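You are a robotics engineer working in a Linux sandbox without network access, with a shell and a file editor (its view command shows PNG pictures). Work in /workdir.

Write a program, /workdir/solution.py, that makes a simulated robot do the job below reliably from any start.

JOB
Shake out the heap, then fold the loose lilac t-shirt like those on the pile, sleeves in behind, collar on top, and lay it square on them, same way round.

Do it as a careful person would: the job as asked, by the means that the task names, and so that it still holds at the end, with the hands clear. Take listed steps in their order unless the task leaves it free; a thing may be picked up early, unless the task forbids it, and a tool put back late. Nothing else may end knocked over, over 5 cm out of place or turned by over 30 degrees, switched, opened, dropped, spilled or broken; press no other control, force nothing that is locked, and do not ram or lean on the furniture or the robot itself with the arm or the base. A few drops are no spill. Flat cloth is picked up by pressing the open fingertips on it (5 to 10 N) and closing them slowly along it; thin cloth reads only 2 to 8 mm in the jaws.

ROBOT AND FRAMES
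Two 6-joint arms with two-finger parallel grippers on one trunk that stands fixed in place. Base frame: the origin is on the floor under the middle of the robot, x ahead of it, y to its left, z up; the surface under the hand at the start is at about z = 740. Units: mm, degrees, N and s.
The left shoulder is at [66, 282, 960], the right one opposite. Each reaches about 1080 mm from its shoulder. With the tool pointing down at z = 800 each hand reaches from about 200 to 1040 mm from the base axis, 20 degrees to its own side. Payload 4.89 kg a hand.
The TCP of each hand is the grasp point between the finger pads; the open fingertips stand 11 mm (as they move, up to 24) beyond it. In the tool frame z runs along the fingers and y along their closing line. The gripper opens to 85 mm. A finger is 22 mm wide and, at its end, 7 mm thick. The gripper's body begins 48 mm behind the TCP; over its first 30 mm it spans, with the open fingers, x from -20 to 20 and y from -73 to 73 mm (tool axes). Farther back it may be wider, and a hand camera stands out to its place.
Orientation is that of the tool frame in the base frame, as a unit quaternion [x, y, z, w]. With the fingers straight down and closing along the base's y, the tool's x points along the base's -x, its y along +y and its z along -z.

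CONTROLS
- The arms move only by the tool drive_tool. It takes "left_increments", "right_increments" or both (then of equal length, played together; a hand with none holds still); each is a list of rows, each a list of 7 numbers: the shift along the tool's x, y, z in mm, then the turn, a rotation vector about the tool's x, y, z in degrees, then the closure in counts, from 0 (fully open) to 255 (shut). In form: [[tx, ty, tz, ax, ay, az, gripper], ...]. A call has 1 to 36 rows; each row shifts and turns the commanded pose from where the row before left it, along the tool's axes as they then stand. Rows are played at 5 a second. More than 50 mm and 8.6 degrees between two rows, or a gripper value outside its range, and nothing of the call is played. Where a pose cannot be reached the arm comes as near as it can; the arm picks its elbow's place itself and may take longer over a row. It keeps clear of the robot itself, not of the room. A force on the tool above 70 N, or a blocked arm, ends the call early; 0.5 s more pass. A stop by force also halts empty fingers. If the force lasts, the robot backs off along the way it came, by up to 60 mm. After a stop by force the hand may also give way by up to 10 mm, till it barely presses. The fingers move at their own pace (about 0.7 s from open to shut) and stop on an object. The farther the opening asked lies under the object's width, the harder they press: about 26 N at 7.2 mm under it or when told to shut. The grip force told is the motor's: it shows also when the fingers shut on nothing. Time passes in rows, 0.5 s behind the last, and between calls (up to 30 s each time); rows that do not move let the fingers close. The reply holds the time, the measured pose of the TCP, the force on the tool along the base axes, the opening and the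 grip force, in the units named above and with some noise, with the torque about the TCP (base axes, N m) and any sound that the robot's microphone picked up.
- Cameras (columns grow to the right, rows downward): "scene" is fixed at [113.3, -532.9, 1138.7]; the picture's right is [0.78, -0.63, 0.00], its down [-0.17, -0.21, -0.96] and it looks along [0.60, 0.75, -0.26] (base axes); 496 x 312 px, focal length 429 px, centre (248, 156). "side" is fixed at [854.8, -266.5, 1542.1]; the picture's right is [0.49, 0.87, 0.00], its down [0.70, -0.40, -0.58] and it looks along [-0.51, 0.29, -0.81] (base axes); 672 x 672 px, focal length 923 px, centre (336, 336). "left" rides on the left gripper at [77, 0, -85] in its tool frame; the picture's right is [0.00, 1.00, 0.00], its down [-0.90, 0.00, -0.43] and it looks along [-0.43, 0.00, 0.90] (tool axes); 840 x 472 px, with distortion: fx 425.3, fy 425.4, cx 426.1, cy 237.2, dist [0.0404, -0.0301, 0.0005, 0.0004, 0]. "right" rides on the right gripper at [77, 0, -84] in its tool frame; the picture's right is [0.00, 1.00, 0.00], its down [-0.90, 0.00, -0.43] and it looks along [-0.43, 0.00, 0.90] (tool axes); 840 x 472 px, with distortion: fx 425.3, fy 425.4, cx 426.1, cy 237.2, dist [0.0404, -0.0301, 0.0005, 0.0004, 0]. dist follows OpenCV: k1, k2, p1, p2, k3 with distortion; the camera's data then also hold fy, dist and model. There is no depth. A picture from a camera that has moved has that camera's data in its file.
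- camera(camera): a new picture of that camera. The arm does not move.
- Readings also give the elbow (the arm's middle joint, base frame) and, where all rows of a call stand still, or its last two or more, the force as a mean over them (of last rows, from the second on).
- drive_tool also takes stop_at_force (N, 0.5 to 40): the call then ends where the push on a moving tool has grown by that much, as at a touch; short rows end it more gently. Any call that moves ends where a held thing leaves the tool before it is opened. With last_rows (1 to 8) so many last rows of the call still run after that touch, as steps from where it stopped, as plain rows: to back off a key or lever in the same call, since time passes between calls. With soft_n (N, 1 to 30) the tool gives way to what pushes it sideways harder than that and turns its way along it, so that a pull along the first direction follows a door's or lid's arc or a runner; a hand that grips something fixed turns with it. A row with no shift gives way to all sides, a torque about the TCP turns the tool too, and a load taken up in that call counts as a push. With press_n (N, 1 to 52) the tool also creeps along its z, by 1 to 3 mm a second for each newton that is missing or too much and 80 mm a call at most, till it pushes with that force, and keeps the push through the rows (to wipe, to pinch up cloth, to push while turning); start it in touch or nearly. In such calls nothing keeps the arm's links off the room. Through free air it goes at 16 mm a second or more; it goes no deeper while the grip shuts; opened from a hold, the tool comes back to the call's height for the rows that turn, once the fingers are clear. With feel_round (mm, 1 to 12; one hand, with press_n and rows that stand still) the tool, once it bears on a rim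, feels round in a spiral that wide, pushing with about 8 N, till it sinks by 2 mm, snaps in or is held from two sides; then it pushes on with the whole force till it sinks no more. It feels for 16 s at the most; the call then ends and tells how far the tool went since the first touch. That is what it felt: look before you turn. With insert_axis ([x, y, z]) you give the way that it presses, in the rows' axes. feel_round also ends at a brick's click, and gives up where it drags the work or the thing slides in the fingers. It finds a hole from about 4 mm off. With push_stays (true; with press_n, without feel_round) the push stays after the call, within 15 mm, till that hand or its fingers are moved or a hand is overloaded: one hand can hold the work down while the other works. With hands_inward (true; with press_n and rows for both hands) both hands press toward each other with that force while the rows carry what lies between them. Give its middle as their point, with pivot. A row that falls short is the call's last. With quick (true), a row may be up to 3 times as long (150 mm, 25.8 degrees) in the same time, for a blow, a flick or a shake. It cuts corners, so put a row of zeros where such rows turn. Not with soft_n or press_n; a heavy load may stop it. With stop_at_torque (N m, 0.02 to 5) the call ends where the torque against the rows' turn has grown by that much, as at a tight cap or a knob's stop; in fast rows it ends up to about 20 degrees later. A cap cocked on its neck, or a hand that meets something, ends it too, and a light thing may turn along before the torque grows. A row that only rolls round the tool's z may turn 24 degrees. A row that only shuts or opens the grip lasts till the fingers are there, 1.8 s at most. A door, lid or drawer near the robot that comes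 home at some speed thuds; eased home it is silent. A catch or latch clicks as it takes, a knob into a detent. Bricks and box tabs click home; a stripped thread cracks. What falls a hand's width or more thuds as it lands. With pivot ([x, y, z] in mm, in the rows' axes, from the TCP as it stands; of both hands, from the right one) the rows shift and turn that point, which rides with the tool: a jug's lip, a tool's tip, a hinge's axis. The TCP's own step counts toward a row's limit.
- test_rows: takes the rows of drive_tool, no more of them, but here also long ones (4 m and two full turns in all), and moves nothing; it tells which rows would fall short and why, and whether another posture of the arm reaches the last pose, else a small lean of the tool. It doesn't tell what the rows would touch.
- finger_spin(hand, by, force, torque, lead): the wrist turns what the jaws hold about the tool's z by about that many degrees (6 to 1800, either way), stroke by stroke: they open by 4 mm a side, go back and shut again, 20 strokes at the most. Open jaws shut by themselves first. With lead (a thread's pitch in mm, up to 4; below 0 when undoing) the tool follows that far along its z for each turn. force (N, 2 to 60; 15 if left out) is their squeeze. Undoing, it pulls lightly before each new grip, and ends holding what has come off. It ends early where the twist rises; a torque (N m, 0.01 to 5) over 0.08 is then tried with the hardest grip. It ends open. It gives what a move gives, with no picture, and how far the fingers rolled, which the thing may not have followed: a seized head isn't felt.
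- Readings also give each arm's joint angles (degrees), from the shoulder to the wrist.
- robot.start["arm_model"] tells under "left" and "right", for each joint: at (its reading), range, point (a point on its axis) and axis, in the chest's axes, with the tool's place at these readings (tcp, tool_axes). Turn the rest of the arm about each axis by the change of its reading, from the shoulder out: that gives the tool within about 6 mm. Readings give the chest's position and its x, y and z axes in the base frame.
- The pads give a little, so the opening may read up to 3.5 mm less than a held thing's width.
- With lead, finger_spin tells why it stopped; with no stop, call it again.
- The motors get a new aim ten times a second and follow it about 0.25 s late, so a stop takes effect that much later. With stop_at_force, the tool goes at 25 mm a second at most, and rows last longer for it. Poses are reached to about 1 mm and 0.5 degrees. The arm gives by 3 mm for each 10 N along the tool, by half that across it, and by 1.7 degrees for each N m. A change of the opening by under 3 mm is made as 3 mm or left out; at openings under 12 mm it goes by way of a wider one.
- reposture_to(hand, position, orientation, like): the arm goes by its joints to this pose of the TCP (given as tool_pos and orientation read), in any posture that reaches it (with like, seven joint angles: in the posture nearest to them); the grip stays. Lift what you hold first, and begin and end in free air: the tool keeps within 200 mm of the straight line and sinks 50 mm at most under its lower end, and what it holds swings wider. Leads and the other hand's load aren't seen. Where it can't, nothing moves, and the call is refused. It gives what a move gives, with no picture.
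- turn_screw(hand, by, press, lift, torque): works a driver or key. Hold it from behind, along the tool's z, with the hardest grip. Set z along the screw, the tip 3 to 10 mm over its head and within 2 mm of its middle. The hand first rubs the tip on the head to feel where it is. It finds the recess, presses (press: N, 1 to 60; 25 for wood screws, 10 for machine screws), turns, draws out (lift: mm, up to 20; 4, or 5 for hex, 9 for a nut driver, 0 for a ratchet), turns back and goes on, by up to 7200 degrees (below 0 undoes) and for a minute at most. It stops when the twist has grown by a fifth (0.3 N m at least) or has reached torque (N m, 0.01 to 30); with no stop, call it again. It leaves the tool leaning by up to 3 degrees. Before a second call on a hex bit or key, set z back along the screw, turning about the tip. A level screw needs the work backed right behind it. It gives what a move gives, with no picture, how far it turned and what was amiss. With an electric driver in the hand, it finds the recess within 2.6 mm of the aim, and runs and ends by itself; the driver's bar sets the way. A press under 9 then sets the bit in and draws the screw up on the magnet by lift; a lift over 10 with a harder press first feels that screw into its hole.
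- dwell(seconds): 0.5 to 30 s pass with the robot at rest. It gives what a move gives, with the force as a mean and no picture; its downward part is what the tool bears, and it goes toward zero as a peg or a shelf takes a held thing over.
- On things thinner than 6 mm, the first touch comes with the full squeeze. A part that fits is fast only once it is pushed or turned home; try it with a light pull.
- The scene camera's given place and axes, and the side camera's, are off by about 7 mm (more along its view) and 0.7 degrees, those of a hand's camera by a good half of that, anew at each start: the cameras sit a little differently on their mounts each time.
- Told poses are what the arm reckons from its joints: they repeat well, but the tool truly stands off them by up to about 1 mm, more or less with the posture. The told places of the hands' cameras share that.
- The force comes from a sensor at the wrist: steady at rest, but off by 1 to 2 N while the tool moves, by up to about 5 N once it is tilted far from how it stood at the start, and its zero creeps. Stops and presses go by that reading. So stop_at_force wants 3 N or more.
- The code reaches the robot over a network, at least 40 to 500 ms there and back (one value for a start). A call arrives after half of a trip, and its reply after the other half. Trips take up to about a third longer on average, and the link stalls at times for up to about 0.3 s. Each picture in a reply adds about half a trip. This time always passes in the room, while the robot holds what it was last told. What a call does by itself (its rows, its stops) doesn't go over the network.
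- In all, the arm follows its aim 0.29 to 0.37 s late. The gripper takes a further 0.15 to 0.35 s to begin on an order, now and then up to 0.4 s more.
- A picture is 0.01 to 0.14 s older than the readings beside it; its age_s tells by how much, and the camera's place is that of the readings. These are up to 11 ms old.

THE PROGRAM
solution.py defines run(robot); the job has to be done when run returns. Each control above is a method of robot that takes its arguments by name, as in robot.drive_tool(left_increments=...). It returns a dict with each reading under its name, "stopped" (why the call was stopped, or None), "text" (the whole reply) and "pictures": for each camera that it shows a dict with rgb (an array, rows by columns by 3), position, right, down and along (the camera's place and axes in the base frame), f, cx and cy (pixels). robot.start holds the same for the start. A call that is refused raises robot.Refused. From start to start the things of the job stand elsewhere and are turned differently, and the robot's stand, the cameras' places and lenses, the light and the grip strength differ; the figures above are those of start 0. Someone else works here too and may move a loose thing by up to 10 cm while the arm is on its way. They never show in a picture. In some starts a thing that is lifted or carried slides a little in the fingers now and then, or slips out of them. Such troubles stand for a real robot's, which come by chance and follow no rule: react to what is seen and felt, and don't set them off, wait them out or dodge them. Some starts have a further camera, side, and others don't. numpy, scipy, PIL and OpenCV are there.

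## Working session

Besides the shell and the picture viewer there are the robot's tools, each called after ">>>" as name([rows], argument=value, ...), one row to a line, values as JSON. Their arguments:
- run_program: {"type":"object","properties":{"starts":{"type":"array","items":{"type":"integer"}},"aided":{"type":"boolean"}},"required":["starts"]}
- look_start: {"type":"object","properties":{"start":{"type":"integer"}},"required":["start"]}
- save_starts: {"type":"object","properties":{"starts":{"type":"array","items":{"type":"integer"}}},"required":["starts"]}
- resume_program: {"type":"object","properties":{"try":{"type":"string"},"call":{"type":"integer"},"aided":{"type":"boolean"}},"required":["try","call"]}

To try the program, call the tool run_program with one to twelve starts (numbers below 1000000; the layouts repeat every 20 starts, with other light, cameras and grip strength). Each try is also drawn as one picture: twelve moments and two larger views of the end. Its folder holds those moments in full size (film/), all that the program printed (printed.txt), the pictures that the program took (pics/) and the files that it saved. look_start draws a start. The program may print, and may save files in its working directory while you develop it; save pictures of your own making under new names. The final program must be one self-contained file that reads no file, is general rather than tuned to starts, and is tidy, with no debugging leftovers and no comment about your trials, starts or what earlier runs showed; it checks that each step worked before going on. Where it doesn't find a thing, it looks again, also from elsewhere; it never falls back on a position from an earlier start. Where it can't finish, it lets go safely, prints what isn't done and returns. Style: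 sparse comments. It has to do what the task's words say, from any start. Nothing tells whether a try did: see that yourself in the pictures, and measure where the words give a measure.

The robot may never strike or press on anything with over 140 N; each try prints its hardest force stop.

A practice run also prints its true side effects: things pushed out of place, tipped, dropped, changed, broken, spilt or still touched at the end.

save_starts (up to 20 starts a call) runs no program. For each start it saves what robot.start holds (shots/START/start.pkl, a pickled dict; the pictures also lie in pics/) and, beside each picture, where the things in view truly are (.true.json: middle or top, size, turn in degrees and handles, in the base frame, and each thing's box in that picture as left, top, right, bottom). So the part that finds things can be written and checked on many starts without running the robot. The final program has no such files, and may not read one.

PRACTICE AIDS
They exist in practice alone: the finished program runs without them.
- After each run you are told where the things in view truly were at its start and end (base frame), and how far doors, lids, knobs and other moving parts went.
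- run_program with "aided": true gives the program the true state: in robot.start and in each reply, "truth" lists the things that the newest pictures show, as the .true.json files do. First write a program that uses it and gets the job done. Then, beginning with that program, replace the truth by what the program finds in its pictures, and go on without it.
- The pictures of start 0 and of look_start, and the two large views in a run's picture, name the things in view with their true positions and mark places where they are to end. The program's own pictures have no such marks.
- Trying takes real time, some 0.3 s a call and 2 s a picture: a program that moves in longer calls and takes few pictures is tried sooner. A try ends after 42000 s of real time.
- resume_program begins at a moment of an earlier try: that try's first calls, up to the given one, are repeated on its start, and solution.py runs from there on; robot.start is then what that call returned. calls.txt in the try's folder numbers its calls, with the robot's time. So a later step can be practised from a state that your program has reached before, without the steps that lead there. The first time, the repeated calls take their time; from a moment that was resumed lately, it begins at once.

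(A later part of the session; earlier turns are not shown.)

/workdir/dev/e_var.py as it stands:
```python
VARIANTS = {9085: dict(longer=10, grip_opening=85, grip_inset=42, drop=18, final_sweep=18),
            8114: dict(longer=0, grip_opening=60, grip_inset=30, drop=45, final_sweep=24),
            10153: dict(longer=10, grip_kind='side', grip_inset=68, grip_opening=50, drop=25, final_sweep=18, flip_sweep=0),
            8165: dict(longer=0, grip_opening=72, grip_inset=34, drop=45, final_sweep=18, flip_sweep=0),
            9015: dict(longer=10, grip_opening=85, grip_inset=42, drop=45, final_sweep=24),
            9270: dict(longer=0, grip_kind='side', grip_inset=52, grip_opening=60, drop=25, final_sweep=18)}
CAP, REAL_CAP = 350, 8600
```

```bash
cd /workdir; ls; ls dev; cat dev/mk.sh; wc -l dev/a_motion.py dev/b_vision.py dev/c_job.py dev/d_debug.py dev/e_var.py; cat dev/a_motion.py
```

```text
dev
pics
runs
shots
solution.py
start0
a_motion.py
b_vision.py
b_vision_007.py
c1.py
c2.py
c_job.py
c_job_007.py
c_job_011.py
caps.py
cloth.py
d_debug.py
dbg.py
e_var.py
f1.py
f2.py
f3.py
f4.py
g1.py
go.py
h.py
heaps
jit.py
kin.py
lib.py
m.png
m_a.png
m_b.png
m_left.png
m_right.png
m_scene.png
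m_side.png
mk.sh
mock.py
mock0.py
mont.py
o1.py
o2.py
old_motion.py
p1.py
p2.py
p3.py
p4.py
piletex.png
r1.py
sol.py
st.py
summ.py
t1.py
t2.py
t3.py
util.py
v1.py
v2.py
v3.py
v4.py
v5.py
w1.py
w2.py
x1.py
#!/bin/sh
cd /workdir/dev; cat a_motion.py b_vision.py c_job.py d_debug.py > sol.py; [ -f e_var.py ] && cat e_var.py >> sol.py; true
  211 dev/a_motion.py
  215 dev/b_vision.py
  590 dev/c_job.py
   79 dev/d_debug.py
    7 dev/e_var.py
 1102 total
"""Shakes out a heaped t-shirt, folds it like those on the pile and lays it on them."""
from collections import namedtuple

import cv2
import numpy as np
from scipy.spatial.transform import Rotation as Rot

HANDS = ("left", "right")
SIDE = {"left": 1, "right": -1}
TABLE = 740.0
DOWN = Rot.from_quat([0, 1, 0, 0])
FINGERTIP = np.array([0, 0, 24.0])
SHUT, AJAR, WIDE = 0.0, 46.0, 85.0


class Setback(Exception):
    """A step did not work; the shirt has to be taken up afresh."""


def norm(v):
    return np.linalg.norm(v, axis=-1)


def unit(v):
    return np.asarray(v, float) / max(norm(v), 1e-9)


def heading(v):
    return np.degrees(np.arctan2(v[1], v[0]))


def toward(angle):
    return np.array([np.cos(np.radians(angle)), np.sin(np.radians(angle))])


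def left_of(v):
    return np.array([-v[1], v[0]])


def wrap(angle, period=360):
    return (angle + period / 2) % period - period / 2


def at(xy, height):
    return np.array([xy[0], xy[1], TABLE + height])


class Frame:
    """Flat coordinates (ahead, to the left) about an origin."""

    def __init__(self, origin, angle):
        self.origin, self.angle = np.array(origin, float), angle
        self.axes = np.array([toward(angle), toward(angle + 90)])

    def local(self, points):
        return (np.asarray(points)[..., :2] - self.origin) @ self.axes.T

    def point(self, ahead, left=0.0):
        return self.origin + np.array([ahead, left]) @ self.axes

    def pair(self, ahead, width, height):
        """Both hands side by side, their cameras facing each other."""
        return {h: dict(pos=at(self.point(ahead, SIDE[h] * width / 2), height), yaw=self.angle - 90 * SIDE[h])
                for h in HANDS}


def frame_between(left, right):
    return Frame((left[:2] + right[:2]) / 2, wrap(heading(left - right) - 90))


def arm_base(hand):
    return np.array([60.0, 420.0 * SIDE[hand]])


def arm_plane(hand, p):
    """Heading of the arm's vertical plane, and the distance of p along it."""
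    d = p[:2] - arm_base(hand)
    r = max(norm(d), 140)
    return heading(d) + SIDE[hand] * np.degrees(np.arcsin(127 / r)), np.sqrt(r * r - 127 ** 2)


TILTS = np.arange(-40.0, 96.0, 0.5)


def best_tilt(hand, p, wanted=0.0):
    """The lean of the tool in the arm's plane, nearest to the wanted one, that leaves the arm some reach to spare.

    Returns the lean and what is then left of the reach (below 0: out of reach)."""
    s, c = np.sin(np.radians(TILTS)), np.cos(np.radians(TILTS))
    out, up = arm_plane(hand, p)[1] - 266 * s, p[2] - 960 + 266 * c
    outer = 814 - np.hypot(out - 100 * c, up - 100 * s)
    inner = out - np.interp(up, [200, 400], [252, 130])
    cost = np.abs(TILTS - wanted) + 0.05 * np.maximum(40 - outer, 0) ** 2 + 0.2 * np.maximum(16 - inner, 0) ** 2
    cost += 4 * np.maximum(TILTS - np.interp(p[2] - TABLE, [0, 60, 300], [35, 55, 95]), 0)
    i = np.argmin(cost)
    return TILTS[i], min(outer[i], inner[i] + 10)


def posture(hand, p, yaw, lean):
    """Heading of the arm's plane, lean of the tool in it, and the yaw as far as the wrist allows it."""
    plane = arm_plane(hand, p)[0]
    return np.array([plane, best_tilt(hand, p, lean)[0], plane + np.clip(wrap(yaw - plane), -160, 160)])


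def orientation(plane, lean, yaw):
    return Rot.from_rotvec(lean * np.append(toward(plane - 90), 0), degrees=True) * Rot.from_euler("z", yaw, degrees=True) * DOWN


def posture_of(hand, p, rot):
    plane, fingers = arm_plane(hand, p)[0], rot.apply([0, 0, 1])
    lean = np.degrees(np.arctan2(fingers[:2] @ toward(plane), -fingers[2]))
    upright = orientation(plane, lean, 0).inv() * rot
    return np.array([plane, lean, plane + wrap(-heading(upright.apply([1, 0, 0])) - plane)])


def within_reach(hand, p):
    """p, drawn toward the arm's base if it lies too far out."""
    p = np.array(p, float)
    while best_tilt(hand, p)[1] < 3 and arm_plane(hand, p)[1] > 500:
        p[:2] -= 4 * unit(p[:2] - arm_base(hand))
    return p


def arms_apart(left, right):
    """How far the two arms pass each other, seen from above, with the hands at these points."""
    t = np.linspace(0.3, 1, 15)[:, None]
    a, b = (arm_base(h) + t * (p[:2] - arm_base(h)) for h, p in zip(HANDS, (left, right)))
    return norm(a[:, None] - b).min()


def row_between(start, end):
    (p, r, _), (q, s, opening) = start, end
    turn = r.inv() * s
    shift = r.inv().apply(q - p) + FINGERTIP - turn.apply(FINGERTIP)
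    return [*map(float, shift), *map(float, turn.as_rotvec(degrees=True)), round(255 * (1 - opening / WIDE))]


class Arms:
    """Moves the fingertips of both hands through waypoints given in the base frame."""

    def __init__(self, robot):
        self.robot = robot
        self.now = robot.start
        self.opening = {h: WIDE for h in HANDS}
        self.lean = {h: 0.0 for h in HANDS}
        self.yaw = {h: heading(self.rot(h).apply([0, 1, 0])) - 90 for h in HANDS}

    def rot(self, hand):
        return Rot.from_quat(self.now[hand + "_orientation"])

    def pos(self, hand):
        return self.now[hand + "_tool_pos"] + self.rot(hand).apply(FINGERTIP)

    def force(self, hand):
        return np.array(self.now[hand + "_contact_force"], float)

    def holds(self, hand):
        return self.opening[hand] == SHUT and self.now[hand + "_finger_gap"] > 0.7

    def drive(self, rows, **options):
        """Plays the rows; returns why they were cut short, if they were."""
        for h, r in rows.items():
            self.opening[h] = WIDE * (1 - r[-1][6] / 255)
        try:
            self.now = self.robot.drive_tool(**{h + "_increments": r for h, r in rows.items()}, **options)
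        except self.robot.Refused as refusal:
            self.now = self.robot.dwell(seconds=0.5)
            return str(refusal)
        return self.now["stopped"]

    def still(self, hands, openings, **options):
        rows = [[0, 0, 0, 0, 0, 0, round(255 * (1 - o / WIDE))] for o in openings]
        return self.drive({h: rows for h in hands}, **options)

    def go(self, *legs, step=90.0):
        """Each leg maps a hand to a position or to a dict with pos, yaw and opening.

        A leg may give its own step (mm per row) or a least number of rows, or keep the tool's lean (stiff).
        Returns the legs that were left undone."""
        hands = [h for h in HANDS if any(h in leg for leg in legs)]
        poses = {h: [(self.pos(h), self.rot(h), self.opening[h])] for h in hands}
        leg_of_row = []
        for k, leg in enumerate(legs):
            ends = {}
            for h in hands:
                p, rot, opening = poses[h][-1]
                want = leg.get(h, p) if isinstance(leg.get(h), dict) else {"pos": leg.get(h, p)}
                self.yaw[h] = want.get("yaw", self.yaw[h])
                q, start = within_reach(h, want["pos"]) if h in leg else p, posture_of(h, p, rot)
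                end = posture(h, q, self.yaw[h], self.lean[h]) if h in leg else start
                if leg.get("stiff"):
                    end = np.array([start[0], max(start[1], best_tilt(h, q)[0]), start[2]])
                ends[h] = p, q, start, end, want.get("opening", opening)
            n = int(np.ceil(max(max(leg.get("rows", 1), norm(q - p) / leg.get("step", step), norm((end - start)[1:]) / 18)
                                for p, q, start, end, _ in ends.values()) - 1e-3))
            for h, (p, q, start, end, opening) in ends.items():
                poses[h] += [(p + t * (q - p), orientation(*(start + t * (end - start))), opening)
                             for t in np.arange(1, n + 1) / n]
            leg_of_row += [k] * n
        rows = {h: [row_between(a, b) for a, b in zip(poses[h], poses[h][1:])] for h in hands}
        for i in range(0, len(rows[hands[0]]), 36):
            part = {h: rows[h][i:i + 36] for h in hands}
            quick = any(norm(r[:3]) > 49.9 or norm(r[3:6]) > 8.5 for h in hands for r in part[h])
            if self.drive(part, quick=quick):
                off = sum(norm([pose[0] - self.pos(h) for pose in poses[h][i:i + 36]]) for h in hands)
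                k = leg_of_row[min(i + off.argmin(), len(leg_of_row) - 1)]
                last = np.searchsorted(leg_of_row, k, side="right")
                return legs[k + all(norm(poses[h][last][0] - self.pos(h)) < 8 for h in hands):]
        return ()
```

```bash
cd /workdir; cat dev/b_vision.py
```

```text
RES = 2.0
CORNER = np.array([100.0, -900.0])
GRID = np.stack(np.meshgrid(np.arange(CORNER[0], 1250, RES), np.arange(CORNER[1], 900, RES), indexing="ij"), -1)
LILAC = np.array([0.10, 0.24])  # log(R/G) and log(B/G) of the cloth, less those of the table
RIB_PERIOD = 12.9

Table = namedtuple("Table", "near far right")
Pile = namedtuple("Pile", "frame length width")
Corner = namedtuple("Corner", "tip inward angle")


def project(pic, points):
    d = points - pic["position"]
    z = np.maximum(d @ pic["along"], 1e-3)
    x, y = np.clip(d @ pic["right"] / z, -9, 9), np.clip(d @ pic["down"] / z, -9, 9)
    k1, k2, p1, p2, k3 = pic.get("dist", np.zeros(5))
    r2 = np.minimum(x * x + y * y, 1.7)
    s = 1 + r2 * (k1 + r2 * (k2 + r2 * k3))
    x, y = x * s + 2 * p1 * x * y + p2 * (r2 + 2 * x * x), y * s + p1 * (r2 + 2 * y * y) + 2 * p2 * x * y
    return np.stack([pic["f"] * x + pic["cx"], pic.get("fy", pic["f"]) * y + pic["cy"]], -1)


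def blur(image, mm):
    return cv2.GaussianBlur(image.astype(np.float32), (0, 0), mm / RES)


def disc(mm):
    n = 2 * int(round(mm / RES)) + 1
    return cv2.getStructuringElement(cv2.MORPH_ELLIPSE, (n, n))


def grown(mask, mm):
    return (cv2.dilate if mm > 0 else cv2.erode)(mask.astype(np.uint8), disc(abs(mm))) > 0


def sample(image, points):
    ij = ((np.asarray(points) - CORNER) / RES).astype(np.float32)
    flat = ij.reshape(-1, ij.shape[-2], 2)
    return cv2.remap(image.astype(np.float32), flat[..., 1], flat[..., 0], cv2.INTER_LINEAR).reshape(ij.shape[:-1])


def patches(mask, least=4000):
    """The connected parts of a mask that cover so many square mm, the largest first."""
    n, labels, stats, _ = cv2.connectedComponentsWithStats(mask.astype(np.uint8))
    order = 1 + np.argsort(-stats[1:, cv2.CC_STAT_AREA])
    return [labels == i for i in order if stats[i, cv2.CC_STAT_AREA] * RES ** 2 >= least]


class View:
    """A hand camera's picture, mapped onto a level plane above the table."""

    def __init__(self, pic, height, white=None):
        uv = project(pic, np.dstack([GRID, np.full(GRID.shape[:2], TABLE + height)])).astype(np.float32)
        pixels_per_cell = RES * pic["f"] / (pic["position"][2] - TABLE)
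        rgb = cv2.GaussianBlur(pic["rgb"].astype(np.float32), (0, 0), max(0.3, 0.4 * pixels_per_cell))
        log = np.log(cv2.remap(rgb, uv[..., 0], uv[..., 1], cv2.INTER_LINEAR) + 4)
        self.shade = log.mean(-1)
        tint = blur(log[..., [0, 2]] - log[..., [1]], 2)
        middle = (np.abs(GRID - [680, 100]) < [260, 520]).all(-1) & (self.shade > 3)
        level = np.percentile(self.shade[middle], 80) if middle.any() else 5.0
        if white is None:
            bright = tint[middle & (self.shade > level - 0.15)]
            white = np.median(bright[bright @ LILAC < np.percentile(bright @ LILAC, 10) + 0.4 * LILAC @ LILAC], 0)
        self.pic, self.white = pic, white
        tint -= white
        self.seen = ~grown(self.shade < level - 1.3, 4)
        lilac = (tint @ LILAC > 0.5 * LILAC @ LILAC) & (tint[..., 0] > -0.02) & (self.shade > level - 1.7)
        self.lilac = grown(grown(lilac, -3), 3)
        self.bare = (norm(tint) < 0.12) & (self.shade > level - 0.6)
        inner = grown(self.lilac, -4).astype(np.float32)
        self.detail = inner * (blur(self.shade, 1.2) - blur(self.shade * inner, 7) / (blur(inner, 7) + 1e-6))

    def ribs(self, centre, radius=30):
        """Heading of the knit's ribs, which run from hem to collar, and their contrast."""
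        near = (norm(GRID - centre) < radius) & (self.detail != 0)
        if near.sum() < 60:
            return 0.0, 0.0
        angles = np.arange(0, 180, 4)
        phase = GRID[near] @ toward(angles + 90) * 2 * np.pi / RIB_PERIOD
        wave = 2 * np.abs(np.clip(self.detail[near], -0.04, 0.04) @ np.exp(1j * phase)) / near.sum()
        return angles[wave.argmax()], wave.max()


def find_table(view):
    top = view.bare | view.lilac
    band = (GRID[0, :, 1] > -380) & (GRID[0, :, 1] < 100)
    rows = GRID[top[:, band].mean(1) > 0.4, 0, 0]
    if len(rows) < 200:
        return None
    band = (GRID[:, 0, 0] > rows[0] + 100) & (GRID[:, 0, 0] < rows[0] + 400)
    columns = GRID[0, top[band].mean(0) > 0.6, 1]
    return Table(rows[0], rows[-1], columns[0])


def extents(points, step=6.0):
    """For strips across the first coordinate: its value and the least and greatest second coordinate."""
    index = ((points[:, 0] - points[:, 0].min()) // step).astype(int)
    low, high = np.full(index.max() + 1, np.inf), np.full(index.max() + 1, -np.inf)
    np.minimum.at(low, index, points[:, 1])
    np.maximum.at(high, index, points[:, 1])
    kept = np.isfinite(low)
    return (points[:, 0].min() + step * (np.nonzero(kept)[0] + 0.5)), low[kept] - RES / 2, high[kept] + RES / 2


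def line_through(x, y):
    """Slope and offset of a line that a few stray points do not bend."""
    i, j = np.triu_indices(len(x), max(1, len(x) // 3))
    slope = np.median((y[j] - y[i]) / (x[j] - x[i]))
    return slope, np.median(y - slope * x)


def centre_line(points, frame, start, end):
    """The frame, moved onto the middle of the cloth's two side edges between start and end."""
    for _ in range(2):
        ahead, low, high = extents(frame.local(points))
        part = (ahead > start) & (ahead < end)
        if part.sum() < 8:
            raise Setback("the shirt is not where it was laid")
        slope, offset = line_through(ahead[part], (low + high)[part] / 2)
        frame = Frame(frame.point(0, offset), frame.angle + np.degrees(np.arctan(slope)))
    return frame


def find_pile(view):
    """The neat oblong among the lilac patches; its frame stands mid-way along its near edge."""
    found = []
    for patch in patches(view.lilac, 60000):
        points = GRID[patch]
        centre, sides, angle = cv2.minAreaRect(points.astype(np.float32))
        frame = Frame(centre, wrap(angle + 90 * (sides[1] > sides[0]), 180))
        if patch.sum() * RES ** 2 < 0.84 * sides[0] * sides[1] or not 1.15 < max(sides) / min(sides) < 1.55:
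            continue
        frame = centre_line(points, frame, -0.42 * max(sides), 0.3 * max(sides))
        local = frame.local(points)
        ahead, low, high = extents(local)
        width = np.median(high - low)
        across, near, far = extents(local[:, ::-1])
        start = np.median(near[np.abs(across) < 0.4 * width])
        found.append(Pile(Frame(frame.point(start), frame.angle), np.percentile(far, 95) - start, width))
    return max(found, key=lambda pile: pile.frame.origin[1], default=None)


def footprint(pile, margin):
    local = pile.frame.local(GRID) - [pile.length / 2, 0]
    return (np.abs(local) < np.array([pile.length, pile.width]) / 2 + margin).all(-1)


def outline(mask):
    """Points every 2 mm round the mask, counter-clockwise."""
    contours = cv2.findContours((blur(mask, 2) > 0.5).astype(np.uint8), cv2.RETR_EXTERNAL, cv2.CHAIN_APPROX_NONE)[0]
    points = CORNER + RES * max(contours, key=len)[:, 0, ::-1]
    if cv2.contourArea(points.astype(np.float32), True) < 0:
        points = points[::-1]
    points = sum(np.roll(points, k, 0) for k in (-2, -1, 0, 1, 2)) / 5
    way = np.concatenate([[0], np.cumsum(norm(np.diff(points, axis=0)))])
    return np.stack([np.interp(np.arange(0, way[-1], 2), way, points[:, k]) for k in (0, 1)], -1)


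def find_corners(mask):
    """The tips of the mask's outline."""
    points = outline(mask)
    before, after = np.roll(points, 20, 0) - points, np.roll(points, -20, 0) - points
    angles = np.degrees(np.arctan2(after[:, 0] * before[:, 1] - after[:, 1] * before[:, 0],
                                   (after * before).sum(1))) % 360
    return [Corner(points[i], unit(unit(before[i]) + unit(after[i])), angles[i]) for i in np.nonzero(angles < 140)[0]
            if angles[i] == angles[np.arange(i - 18, i + 19) % len(points)].min()]


def into_cloth(mask, place):
    """The way from a place at the cloth's edge toward the bulk of it nearby."""
    near = GRID[mask & (norm(GRID - place) < 70)]
    return unit(near.mean(0) - place) if len(near) else np.zeros(2)


def hem_between(view, mask, start, end):
    """Whether a straight edge as long as the hem runs across the ribs from start to end, the cloth to its left."""
    way = unit(end - start)
    line = np.linspace(start + 50 * way, end - 50 * way, 20)
    inside, outside = (sample(mask, line + side * left_of(way)) > 0.5 for side in (32, -24))
    if not 380 < norm(end - start) < 530 or not inside.all() or outside.any():
        return False
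    return abs(wrap(view.ribs(line.mean(0) + 70 * left_of(way), 50)[0] - heading(way), 180)) > 62


def shift_between(view, mask, place):
    """How far the cloth round place lies in this view from where the mask has it."""
    i, j = ((place - CORNER) / RES).astype(int)
    half, search = 45, 55
    pad = half + search
    window = np.pad(view.seen * (2.0 * view.lilac - 1), pad)[i + search:i + pad + half, j + search:j + pad + half]
    before = np.pad(2.0 * mask - 1, pad, constant_values=-1)[i:i + 2 * pad, j:j + 2 * pad]
    if np.abs(window).mean() < 0.2:
        return np.zeros(2)
    fit = cv2.matchTemplate(before.astype(np.float32), window.astype(np.float32), cv2.TM_CCORR) / np.abs(window).sum()
    shifts = RES * (search - np.stack(np.indices(fit.shape), -1))
    return shifts.reshape(-1, 2)[np.argmax(fit - 0.002 * norm(shifts))]


def neckline(view, frame):
    """Contrast of the front's deep collar band at the frame's origin, which is at the collar; it points to the hem."""
    turn = np.radians(np.linspace(-62, 62, 42))
    shade = blur(view.shade, 1.5)
    shifts = np.stack(np.meshgrid(np.arange(-24, 25, 3), np.arange(-30, 31, 4)), -1).reshape(-1, 1, 2)
    best = -np.inf
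    for half_width in (70, 80, 90):
        for lean in (-12, 0, 12):
            axes = Frame(frame.origin, frame.angle + lean).axes
            rings = [sample(shade, frame.origin + (shifts + np.stack(
                [10 + (88 + d) * np.cos(turn), (half_width + d) * np.sin(turn)], -1)) @ axes)
                for d in (-15, -10, -5, 6, 11, 16)]
            step = (np.mean(rings[3:], 0) - np.mean(rings[:3], 0)).reshape(-1, 7, 6).mean(-1)
            best = max(best, np.sort(step, axis=1)[:, 1].max())
    return best
```

```bash
cd /workdir; sed -n 1,420p dev/c_job.py
```

```text
SHIRT_LENGTH, HEM_WIDTH = 680.0, 476.0
PILE_HEIGHT, SIDE_TABLE = 40.0, 20.0
LEAN_ACROSS = 32.0


class Moved(Exception):
    """The shirt no longer lies where it was seen."""


class Job:
    longer, grip_opening, grip_inset, grip_kind, final_sweep, first_tip = 6, 85, 40, "end", 0, 0
    flip_sweep, drop = 30, 18

    def __init__(self, robot):
        self.robot, self.arms = robot, Arms(robot)
        self.white = {}
        self.table = self.pile = self.view = self.shirt = self.low_cloth = None
        self.laid, self.middle, self.may_shift = None, -80.0, 30

    def note(self, *words):
        pass

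    def doubt(self, why):
        self.note("DOUBT", why)

    # Looking

    def look(self, hand, height=4):
        view = View(self.robot.camera(camera=hand)["pictures"][hand], height, self.white.get(hand))
        self.white[hand] = view.white
        return view

    def loose_cloth(self, view):
        on_table = (GRID[..., 0] > self.table.near - 25) & ~footprint(self.pile, 16)
        found = patches(view.lilac & on_table)
        if not found:
            raise Setback("the shirt is not in view")
        return found[0]

    def overlook(self, x, left_y, right_y, height=580):
        arms = self.arms
        arms.lean = {h: 0.0 for h in HANDS}
        clear = {h: at(arms.pos(h), max(arms.pos(h)[2] - TABLE, 130)) for h in HANDS}
        self.move({**clear, "stiff": True},
                  {h: dict(pos=at((x, y), height), yaw=0, opening=WIDE) for h, y in zip(HANDS, (left_y, right_y))},
                  step=110)

    def find_places(self):
        for x, left_y, right_y, height in ((350, 380, -150, 580), (450, 520, -250, 560), (350, 250, -300, 640)):
            self.overlook(x, left_y, right_y, height)
            self.pile = self.pile or find_pile(self.look("left", 30))
            self.table = self.table or find_table(self.look("right", 0))
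            if self.pile and self.table:
                return True
        return False

    def survey(self, height=4):
        """Looks down on the pile with the left camera and on the shirt with the right one."""
        self.overlook(self.table.near + 100, max(self.pile.frame.point(180)[1], self.middle + 400), self.middle)
        aside = self.look("left", 30)
        pile = find_pile(aside)
        if pile and abs(pile.width - self.pile.width) < 15 and abs(pile.length - self.pile.length) < 20:
            if norm(pile.frame.origin - self.pile.frame.origin) < 160:
                self.pile = pile
        self.view = self.look("right", height)
        self.table = self.table._replace(far=max(self.table.far, (find_table(self.view) or self.table).far))
        self.shirt = self.loose_cloth(self.view)
        aside = View(aside.pic, height, aside.white)
        self.low_cloth = self.shirt & (aside.lilac | ~aside.seen)
        self.note("survey")
        return GRID[self.shirt]

    def pile_edge(self):
        return GRID[footprint(self.pile, 0)][:, 1].min()

    def ground(self, place):
        ahead, left = self.pile.frame.local(place)
        if -25 < ahead < self.pile.length + 25 and abs(left) < self.pile.width / 2 + 25:
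            return PILE_HEIGHT
        return SIDE_TABLE if place[1] < self.table.right + 35 else 0.0

    # Handling

    def move(self, *legs, step=90.0):
        held = [h for h in HANDS if self.arms.holds(h)]
        for _ in range(3):
            legs = self.arms.go(*legs, step=step)
            if not all(self.arms.holds(h) for h in held):
                raise Setback("the shirt slipped out of the fingers")
            if not legs:
                return
            step = min(step, 48.0)
        raise Setback("an arm could not make its move")

    def hover(self, spots, opening, thickness):
        """Brings the open hands over their spots; a hand that leans across goes in low, under the other arm."""
        first, then = {}, {}
        for h, (place, yaw) in spots.items():
            across = self.arms.lean[h] == LEAN_ACROSS
            lean = best_tilt(h, at(place, self.ground(place)), self.arms.lean[h])[0]
            if abs(lean) > 12 or place[0] > self.table.far - 105:
                yaw = arm_plane(h, place)[0]
            elif abs(place[1] - self.table.right) < 45:
                yaw = -90 * SIDE[h]
            first[h] = dict(pos=at(place, self.ground(place) + thickness + 125), yaw=yaw, opening=opening)
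            if across:
                then[h] = at(place, 65)
                first[h]["pos"] = at(place + [0, 300 * SIDE[h]], 110)
        self.move(first, *[then] * bool(then), step=110)

    def press_and_close(self, places, opening, thickness, force):
        arms = self.arms
        free = {h: arms.force(h)[2] for h in places}
        touch = {h: self.ground(p) + thickness + 11 * norm(arms.rot(h).apply([0, 0, 1])[:2])
                 - np.interp(opening, [40, 52, 64, 85], [1, 3, 6, 13]) for h, p in places.items()}
        self.move(*[{h: at(p, touch[h] + above) for h, p in places.items()} for above in (45, 12, 0)], step=48)
        for rows in (4, 6, 9, 9):
            arms.still(places, [opening] * rows, press_n=force)
            self.note("pressed", free)
            if all(arms.force(h)[2] - free[h] > force / 2 for h in places):
                break
        arms.still(places, [o for o in (70, 55) if o < opening - 5] + [SHUT], press_n=force)
        if any(arms.now[h + "_finger_gap"] > 22 for h in places):
            arms.still(places, [SHUT], press_n=force)
        self.note("pinched")

    def pinch(self, spots, opening=AJAR, thickness=4, force=6, check=True):
        """Spots map a hand to a place and a yaw; the fingers close square to that yaw."""
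        places = {h: np.array(spots[h][0], float) for h in spots}
        self.hover(spots, opening, thickness)
        for h in spots if check else ():
            shift = shift_between(self.look(h, self.ground(places[h]) + thickness), self.view.lilac, places[h])
            self.note("shift", h, shift)
            if norm(shift) > self.may_shift:
                raise Moved()
            places[h] += shift
        self.may_shift = 30
        for _ in range(3):
            self.press_and_close(places, opening, thickness, force)
            places = {h: p + 14 * into_cloth(self.view.lilac, p) for h, p in places.items() if not self.arms.holds(h)}
            if not places:
                return
            self.move({h: dict(pos=self.arms.pos(h) + [0, 0, 50], opening=opening) for h in places}, {"rows": 2})
        raise Setback("the fingers caught no cloth")

    def let_go(self, hands=HANDS, opening=AJAR, sweep=None):
        """Opens the hands; sweep gives the ways along which they then brush the pinched cloth flat."""
        self.arms.still(hands, [opening])
        if sweep:
            self.move({**{h: self.arms.pos(h) + np.append(way, 0) for h, way in sweep.items()}, "stiff": True}, step=20)

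    def tip_spot(self, hand, tip, inward, yaw=None, inset=20):
        """A pinch across a tip of the cloth, with the hand turned as little as may be from yaw."""
        yaw = arm_plane(hand, tip)[0] if yaw is None else yaw
        return tip + inset * inward, yaw + wrap(heading(inward) - yaw, 180)

    def tauten(self, frame, height, width, most, limit=1.8):
        """Draws the hands apart until the cloth pulls back; returns how far they then stand apart."""
        def pull():
            return (self.arms.force("right") - self.arms.force("left"))[:2] @ frame.axes[1] / 2

        slack = pull()
        while width < most and pull() - slack < limit:
            width = min(most, width + 32)
            self.move({**frame.pair(0, width, height), "stiff": True}, {"rows": 2})
            self.note("taut", width, pull() - slack)
        return width

    def shake(self, depth, times, place):
        top = {h: want["pos"] for h, want in place.items()}
        low = {h: p - [0, 0, depth] for h, p in top.items()}
        self.move({**top, "stiff": True}, *[{**low, "stiff": True}, {}, {**top, "stiff": True}, {}] * times, step=145)

    # Shaking out

    def loose_end(self):
        """The tip that stands out farthest from the heap within the right hand's reach, and the way into the cloth."""
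        points = GRID[(patches(self.low_cloth) or [self.shirt])[0]]
        handy = points[(points[:, 0] > self.table.near + 20) & (points[:, 0] < self.table.far - 60)
                       & (np.abs(norm(points - arm_base("right")) - 640) < 340)]
        if not len(handy):
            handy = points
        tip = handy[np.argmax(norm(handy - points.mean(0)) * (1 - 2 * self.first_tip * (handy[:, 1] < points[:, 1].mean() + 20)))]
        self.note("tip", tip)
        return tip, into_cloth(self.shirt, tip)

    def shake_and_trail(self):
        """Shakes the shirt from the right hand and trails it on the table; returns its free tip and its length."""
        x = self.table.near + 280
        start = self.arms.pos("right")
        self.move({"right": start + [0, 0, 120], "left": dict(pos=at((x - 150, 520), 450), yaw=0, opening=WIDE)},
                  {"right": dict(pos=at((x - 20, -60), 450), yaw=30)}, {"right": at((x - 20, -60), 950)})
        self.shake(140, 3, {"right": dict(pos=self.arms.pos("right"))})
        end = at((x, -540), 310)
        self.move({"right": at((x, -10), 850)}, {"rows": 2}, {"right": end, "left": at((x - 130, -40), 440)}, step=62)
        self.view = self.look("left")
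        cloth = self.loose_cloth(self.view)
        points = GRID[cloth]
        if (points[:, 1] > end[1] + 40).any():
            points = points[points[:, 1] > end[1] + 40]
        reach = norm(points - end[:2])
        tip = points[reach > reach.max() - 6].mean(0)
        self.note("trail", tip, reach.max() + 290)
        return tip, into_cloth(cloth, tip), reach.max() + 290

    def shake_out(self):
        """Shakes the shirt by one end, takes its lowest tip in the other hand and lays it out between the two."""
        self.pinch({"right": self.tip_spot("right", *self.loose_end(), inset=24)}, 56, thickness=12, force=8, check=False)
        for last in (False, False, True):
            tip, inward, length = self.shake_and_trail()
            if length > 690 or (last and length > 520):
                break
            self.move({"right": at((self.arms.pos("right")[0], -700), 130), "left": at((self.table.near + 130, 420), 450)})
            self.let_go(["right"])
            if last:
                self.middle = -400.0
                raise Setback("the shirt stays tangled")
            self.move({"right": self.arms.pos("right") + [0, 0, 80]})
            self.pinch({"right": self.tip_spot("right", tip, inward)}, 52, thickness=8, force=8, check=False)
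        self.pinch({"left": self.tip_spot("left", tip, inward, -90)}, force=8, check=False)
        self.lay_near(self.hold_up(min(length - 90, 690), 790))

    def hold_up(self, width, most, height=770):
        """Lifts the shirt between both hands, draws it taut and shakes it; returns the taut width."""
        left, right = (self.arms.pos(h) for h in HANDS)
        start, span = frame_between(left, right), norm(left - right)
        goal = Frame((self.table.near + 300, -70), 0)
        between = [Frame(start.origin + t * (goal.origin - start.origin), (1 - t) * start.angle)
                   .pair(0, min(span + t * (width - span), width), 150 + (height - 150) * t) for t in (0.3, 0.6, 1.0)]
        self.move({"left": left + [0, 0, 90], "right": right + [0, 0, 90], "stiff": True}, *between, {"rows": 3})
        width = self.tauten(goal, height, width, most) - 26
        self.shake(110, 2, goal.pair(0, width, height))
        return width

    def lay_near(self, width):
        """Lays the hanging shirt down, drawing it toward the robot, its corners clear of the pile and the side table's step."""
        ys = np.arange(-330.0, -20, 10)
        cost = 3 * np.maximum(ys + width / 2 + 60 - self.pile_edge(), 0) - 0.05 * ys
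        cost += sum(4 * np.maximum(60 - np.abs(ys - out - self.table.right), 0) for out in (width / 2, HEM_WIDTH / 2))
        self.middle = ys[cost.argmin()]
        frame = Frame((max(self.table.near + 70, 355), self.middle), 0)
        far = 550
        while any(best_tilt(h, want["pos"])[1] < 8 for h, want in frame.pair(far, width, 590).items()):
            far -= 20
        self.move(frame.pair(far, width, 600), {"rows": 2}, frame.pair(far / 2, width, 310), frame.pair(0, width, 36), step=62)
        self.laid = [self.arms.pos(h)[:2] for h in HANDS]
        self.let_go()

    def for_hands(self, a, b, crosswise=False):
        """Two corners in the order of the hands that can take them, or None."""
        orders = sorted([(a, b), (b, a)], key=lambda pair: pair[0].tip[0] if crosswise else -arms_apart(pair[0].tip, pair[1].tip))
        for pair in orders:
            reach = min(best_tilt(h, at(c.tip + 20 * c.inward, 0))[1] for h, c in zip(HANDS, pair))
            if arms_apart(pair[0].tip, pair[1].tip) > 170 and reach > 3:
                return pair
        return None

    def corners(self):
        return [c for c in find_corners(self.shirt) if self.table.near + 12 < c.tip[0] < self.table.far - 25]

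    def corner_at(self, place):
        near = [c for c in self.corners() if norm(c.tip - place) < 90]
        return min(near, key=lambda c: norm(c.tip - place) + c.angle / 2, default=None)

    def hem_corners(self):
        corners = [c for c in self.corners() if c.angle < 122]
        pairs = [(a, b) for a in corners for b in corners
                 if a is not b and a.angle + b.angle < 222 and hem_between(self.view, self.shirt, a.tip, b.tip)]
        self.note("corners", self.corners(), len(pairs))
        return min(pairs, key=lambda pair: abs(norm(pair[0].tip - pair[1].tip) - HEM_WIDTH), default=None)

    def spread_corners(self):
        """The tip that hung lowest in the last hold, and the end of that hold that lies farther from it."""
        line = frame_between(*self.laid)
        lowest = max(self.corners(), key=lambda c: line.local(c.tip)[0] - c.angle / 2, default=None)
        if lowest is None or line.local(lowest.tip)[0] < 230:
            return None
        end = self.corner_at(max(self.laid, key=lambda p: norm(p - lowest.tip)))
        return end and (lowest, end)

    def take(self, pair, square):
        """Pinches two corners; returns how far they lie apart."""
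        across = frame_between(pair[0].tip, pair[1].tip).angle
        spots = {h: self.tip_spot(h, c.tip, c.inward, across - 90 * SIDE[h]) for h, c in zip(HANDS, pair)}
        if square:
            spots = {h: (spots[h][0], across - 90 * SIDE[h]) for h in HANDS}
        self.pinch(spots, force=7)
        self.laid = None
        return norm(pair[0].tip - pair[1].tip)

    def open_out(self):
        """Works the shirt open until it lies face down, its collar toward the robot; returns what lying() tells."""
        face_up, relaid = False, 0
        self.survey()
        for _ in range(9):
            hem = self.hem_corners()
            hem = hem and self.for_hands(*hem)
            spread = self.laid and self.spread_corners()
            spread = spread and self.for_hands(*spread)
            if hem and face_up:
                self.turn_round(min(self.take(hem, True), HEM_WIDTH) - 40)
                self.survey()
                hem = [self.corner_at(p) for p in self.laid]
                hem = all(hem) and self.for_hands(*hem, crosswise=True)
                spread = None
            face_up = False
            if hem:
                self.take(hem, True)
                width = self.hold_up(400, 790)
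                if 395 < width < 505:
                    frame, length, edges = self.lying(self.lay_far(width))
                    contrast = neckline(self.view, frame)
                    sleeves = min(edges[2].max(), -edges[1].min())
                    self.note("flat", frame.origin, frame.angle, length, contrast, edges[2][::10].round(), edges[1][::10].round())
                    face_up = contrast > 0.06
                    if not face_up and length > 630 and (sleeves > 248 or relaid):
                        return frame, length, edges
                    relaid += not face_up
                    continue
                self.lay_near(width)
            elif spread:
                self.lay_near(self.hold_up(max(self.take(spread, False) - 60, 400), 790))
            else:
                self.shake_out()
            self.survey()
        raise Setback("the shirt would not lie open")

    def lay_far(self, width):
        """Draws the shirt by its hem over the table's near edge until it lies stretched out, the hem within reach."""
        frame = Frame((self.table.near - 22, min(-30, self.pile_edge() - 335)), 0)
        while any(best_tilt(h, want["pos"])[1] < 8 for h, want in frame.pair(SHIRT_LENGTH, width, 25).items()):
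            frame = Frame(frame.point(-6, 3), 0)
        self.note("hem hold", width)
        self.move({**frame.pair(-28, width, SHIRT_LENGTH + 60), "rows": 7}, {"rows": 3},
                  *[frame.pair(ahead, width, height) for ahead, height in (
                      (-28, SHIRT_LENGTH - 60), (SHIRT_LENGTH - 210, 130), (SHIRT_LENGTH - 80, 45), (SHIRT_LENGTH + 8, 18))],
                  step=58)
        self.middle = frame.origin[1]
        self.let_go(opening=34)
        return frame

    def turn_round(self, width):
        """Lays the hem down crosswise, so that each hand can take the other's corner."""
        x, y = self.table.near + 290, min(90, self.pile_edge() - 100)
        self.move({**{h: self.arms.pos(h) + [-60, 0, 90] for h in HANDS}, "stiff": True},
                  *[Frame((x, side), angle).pair(0, width, height) for side, angle, height in (
                      (-100, 0, 640), (-130, -30, 680), (-160, -60, 620), (-200, -90, 520), (-200, -90, 330))], step=80)
        self.move(*[Frame((x, side), -90).pair(0, width, height) for side, height in ((-150, 190), (y - 110, 45), (y, 18))], step=60)
        self.laid, self.middle = [self.arms.pos(h)[:2] for h in HANDS], y - 130
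        self.let_go(opening=34)

    # Folding

    def lying(self, frame):
        """Looks at the shirt laid along frame: its middle line from the collar, its length and its side edges."""
        points = self.survey()
        hem = np.percentile(frame.local(points)[:, 0], 99.5)
        frame = centre_line(points, frame, hem - 370, hem - 40)
        local = frame.local(points)
        start, hem = np.percentile(local[np.abs(local[:, 1]) < 110, 0], [0.1, 99.5])
        frame = Frame(frame.point(start), frame.angle)
        return frame, hem - start, extents(frame.local(points))

    def out_at(self, edges, side, ahead):
        return np.interp(ahead, edges[0], edges[2] if side == "left" else -edges[1])

    def arcs(self, frame, creases):
        """Legs that take each hand over its crease (mm from the middle line) and as far beyond it."""
        ways = {}
        for h, crease in creases.items():
            ahead, left = frame.local(self.arms.pos(h))
            radius = max(abs(left) - crease - 18, 16)
            ways[h] = [at(frame.point(ahead, left - np.sign(left) * radius * (1 - np.cos(t))),
                          14 + (4 + 0.65 * radius) * np.sin(t)) for t in np.radians([30, 60, 90, 120, 150, 180])]
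        return [{h: way[i] for h, way in ways.items()} for i in range(6)]

    def fold_side(self, frame, length, edges, side, creases):
        """Folds one side onto the back: that side's hand takes the hem, the other leans across to the shoulder."""
        other, hem = HANDS[side == "left"], length - 24
        while best_tilt(side, at(frame.point(hem, SIDE[side] * 50), 20))[1] < 8:
            hem -= 8
        spots = {h: (frame.point(ahead, SIDE[side] * (self.out_at(edges, side, ahead) - 14)), frame.angle)
                 for h, ahead in ((side, hem), (other, 110))}
        # Leaning the hem hand lifts its elbow off the arm that passes under it.
        self.arms.lean = {other: LEAN_ACROSS, side: np.interp(SIDE[side] * spots[other][0][1], [330, 430], [0, 26])}
        self.pinch(spots, 42, force=5)
        self.move(*self.arcs(frame, {other: creases[0], side: creases[1]}), step=48)
        self.let_go(opening=34, sweep=self.flip_sweep and {side: -self.flip_sweep * SIDE[side] * frame.axes[1]})

    def turn_in(self, frame, side, ahead, out, edge):
        """Lays a tip that stands out beyond the strip's edge onto the back."""
        opening = np.clip(out - edge + 10, 24, 46)
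        self.pinch({side: (frame.point(ahead, SIDE[side] * (out + 8 - opening / 2)), frame.angle)}, opening, force=5)
        self.move(*[{side: leg[side] + [0, 0, 14]} for leg in self.arcs(frame, {side: edge - 34})], step=48)
        self.let_go([side], 30)

    def fold_sides(self, frame, length, edges):
        """Folds both sides and sleeves onto the back; returns the middle line of the strip."""
        half, ends = self.pile.width / 2 + 5, np.array([110, length - 24])
        self.fold_side(frame, length, edges, "left", (half + 10, half - 3))
        before, edges = edges, extents(frame.local(self.survey(6)))
        body = np.linspace(length - 350, length - 60, 20)
        drift = np.median(self.out_at(before, "right", body) - self.out_at(edges, "right", body))
        first = np.polyval(line_through(edges[0][12:-8], edges[2][12:-8]), ends) - drift
        self.note("half", drift, first, edges[2][::10].round(), edges[1][::10].round())
        if np.abs(first - half).max() > 35:
            raise Setback("the first side did not fold over")
        self.fold_side(frame, length, edges, "right", half - drift + 0.6 * (half - first) + 4)
        for last in (False, False, True):
            points = self.survey(8)
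            frame = centre_line(points, frame, 60, length - 60)
            edges = extents(frame.local(points))
            along = np.arange(50, length - 20, 6)
            outs = {h: self.out_at(edges, h, along) for h in HANDS}
            beyond = {h: out - np.polyval(line_through(along, out), along) for h, out in outs.items()}
            side = max(HANDS, key=lambda h: beyond[h].max())
            i = beyond[side].argmax()
            self.note("strip", side, along[i], beyond[side][i], edges[2][::10].round(), edges[1][::10].round())
            if beyond[side][i] < 14 or last:
                break
```

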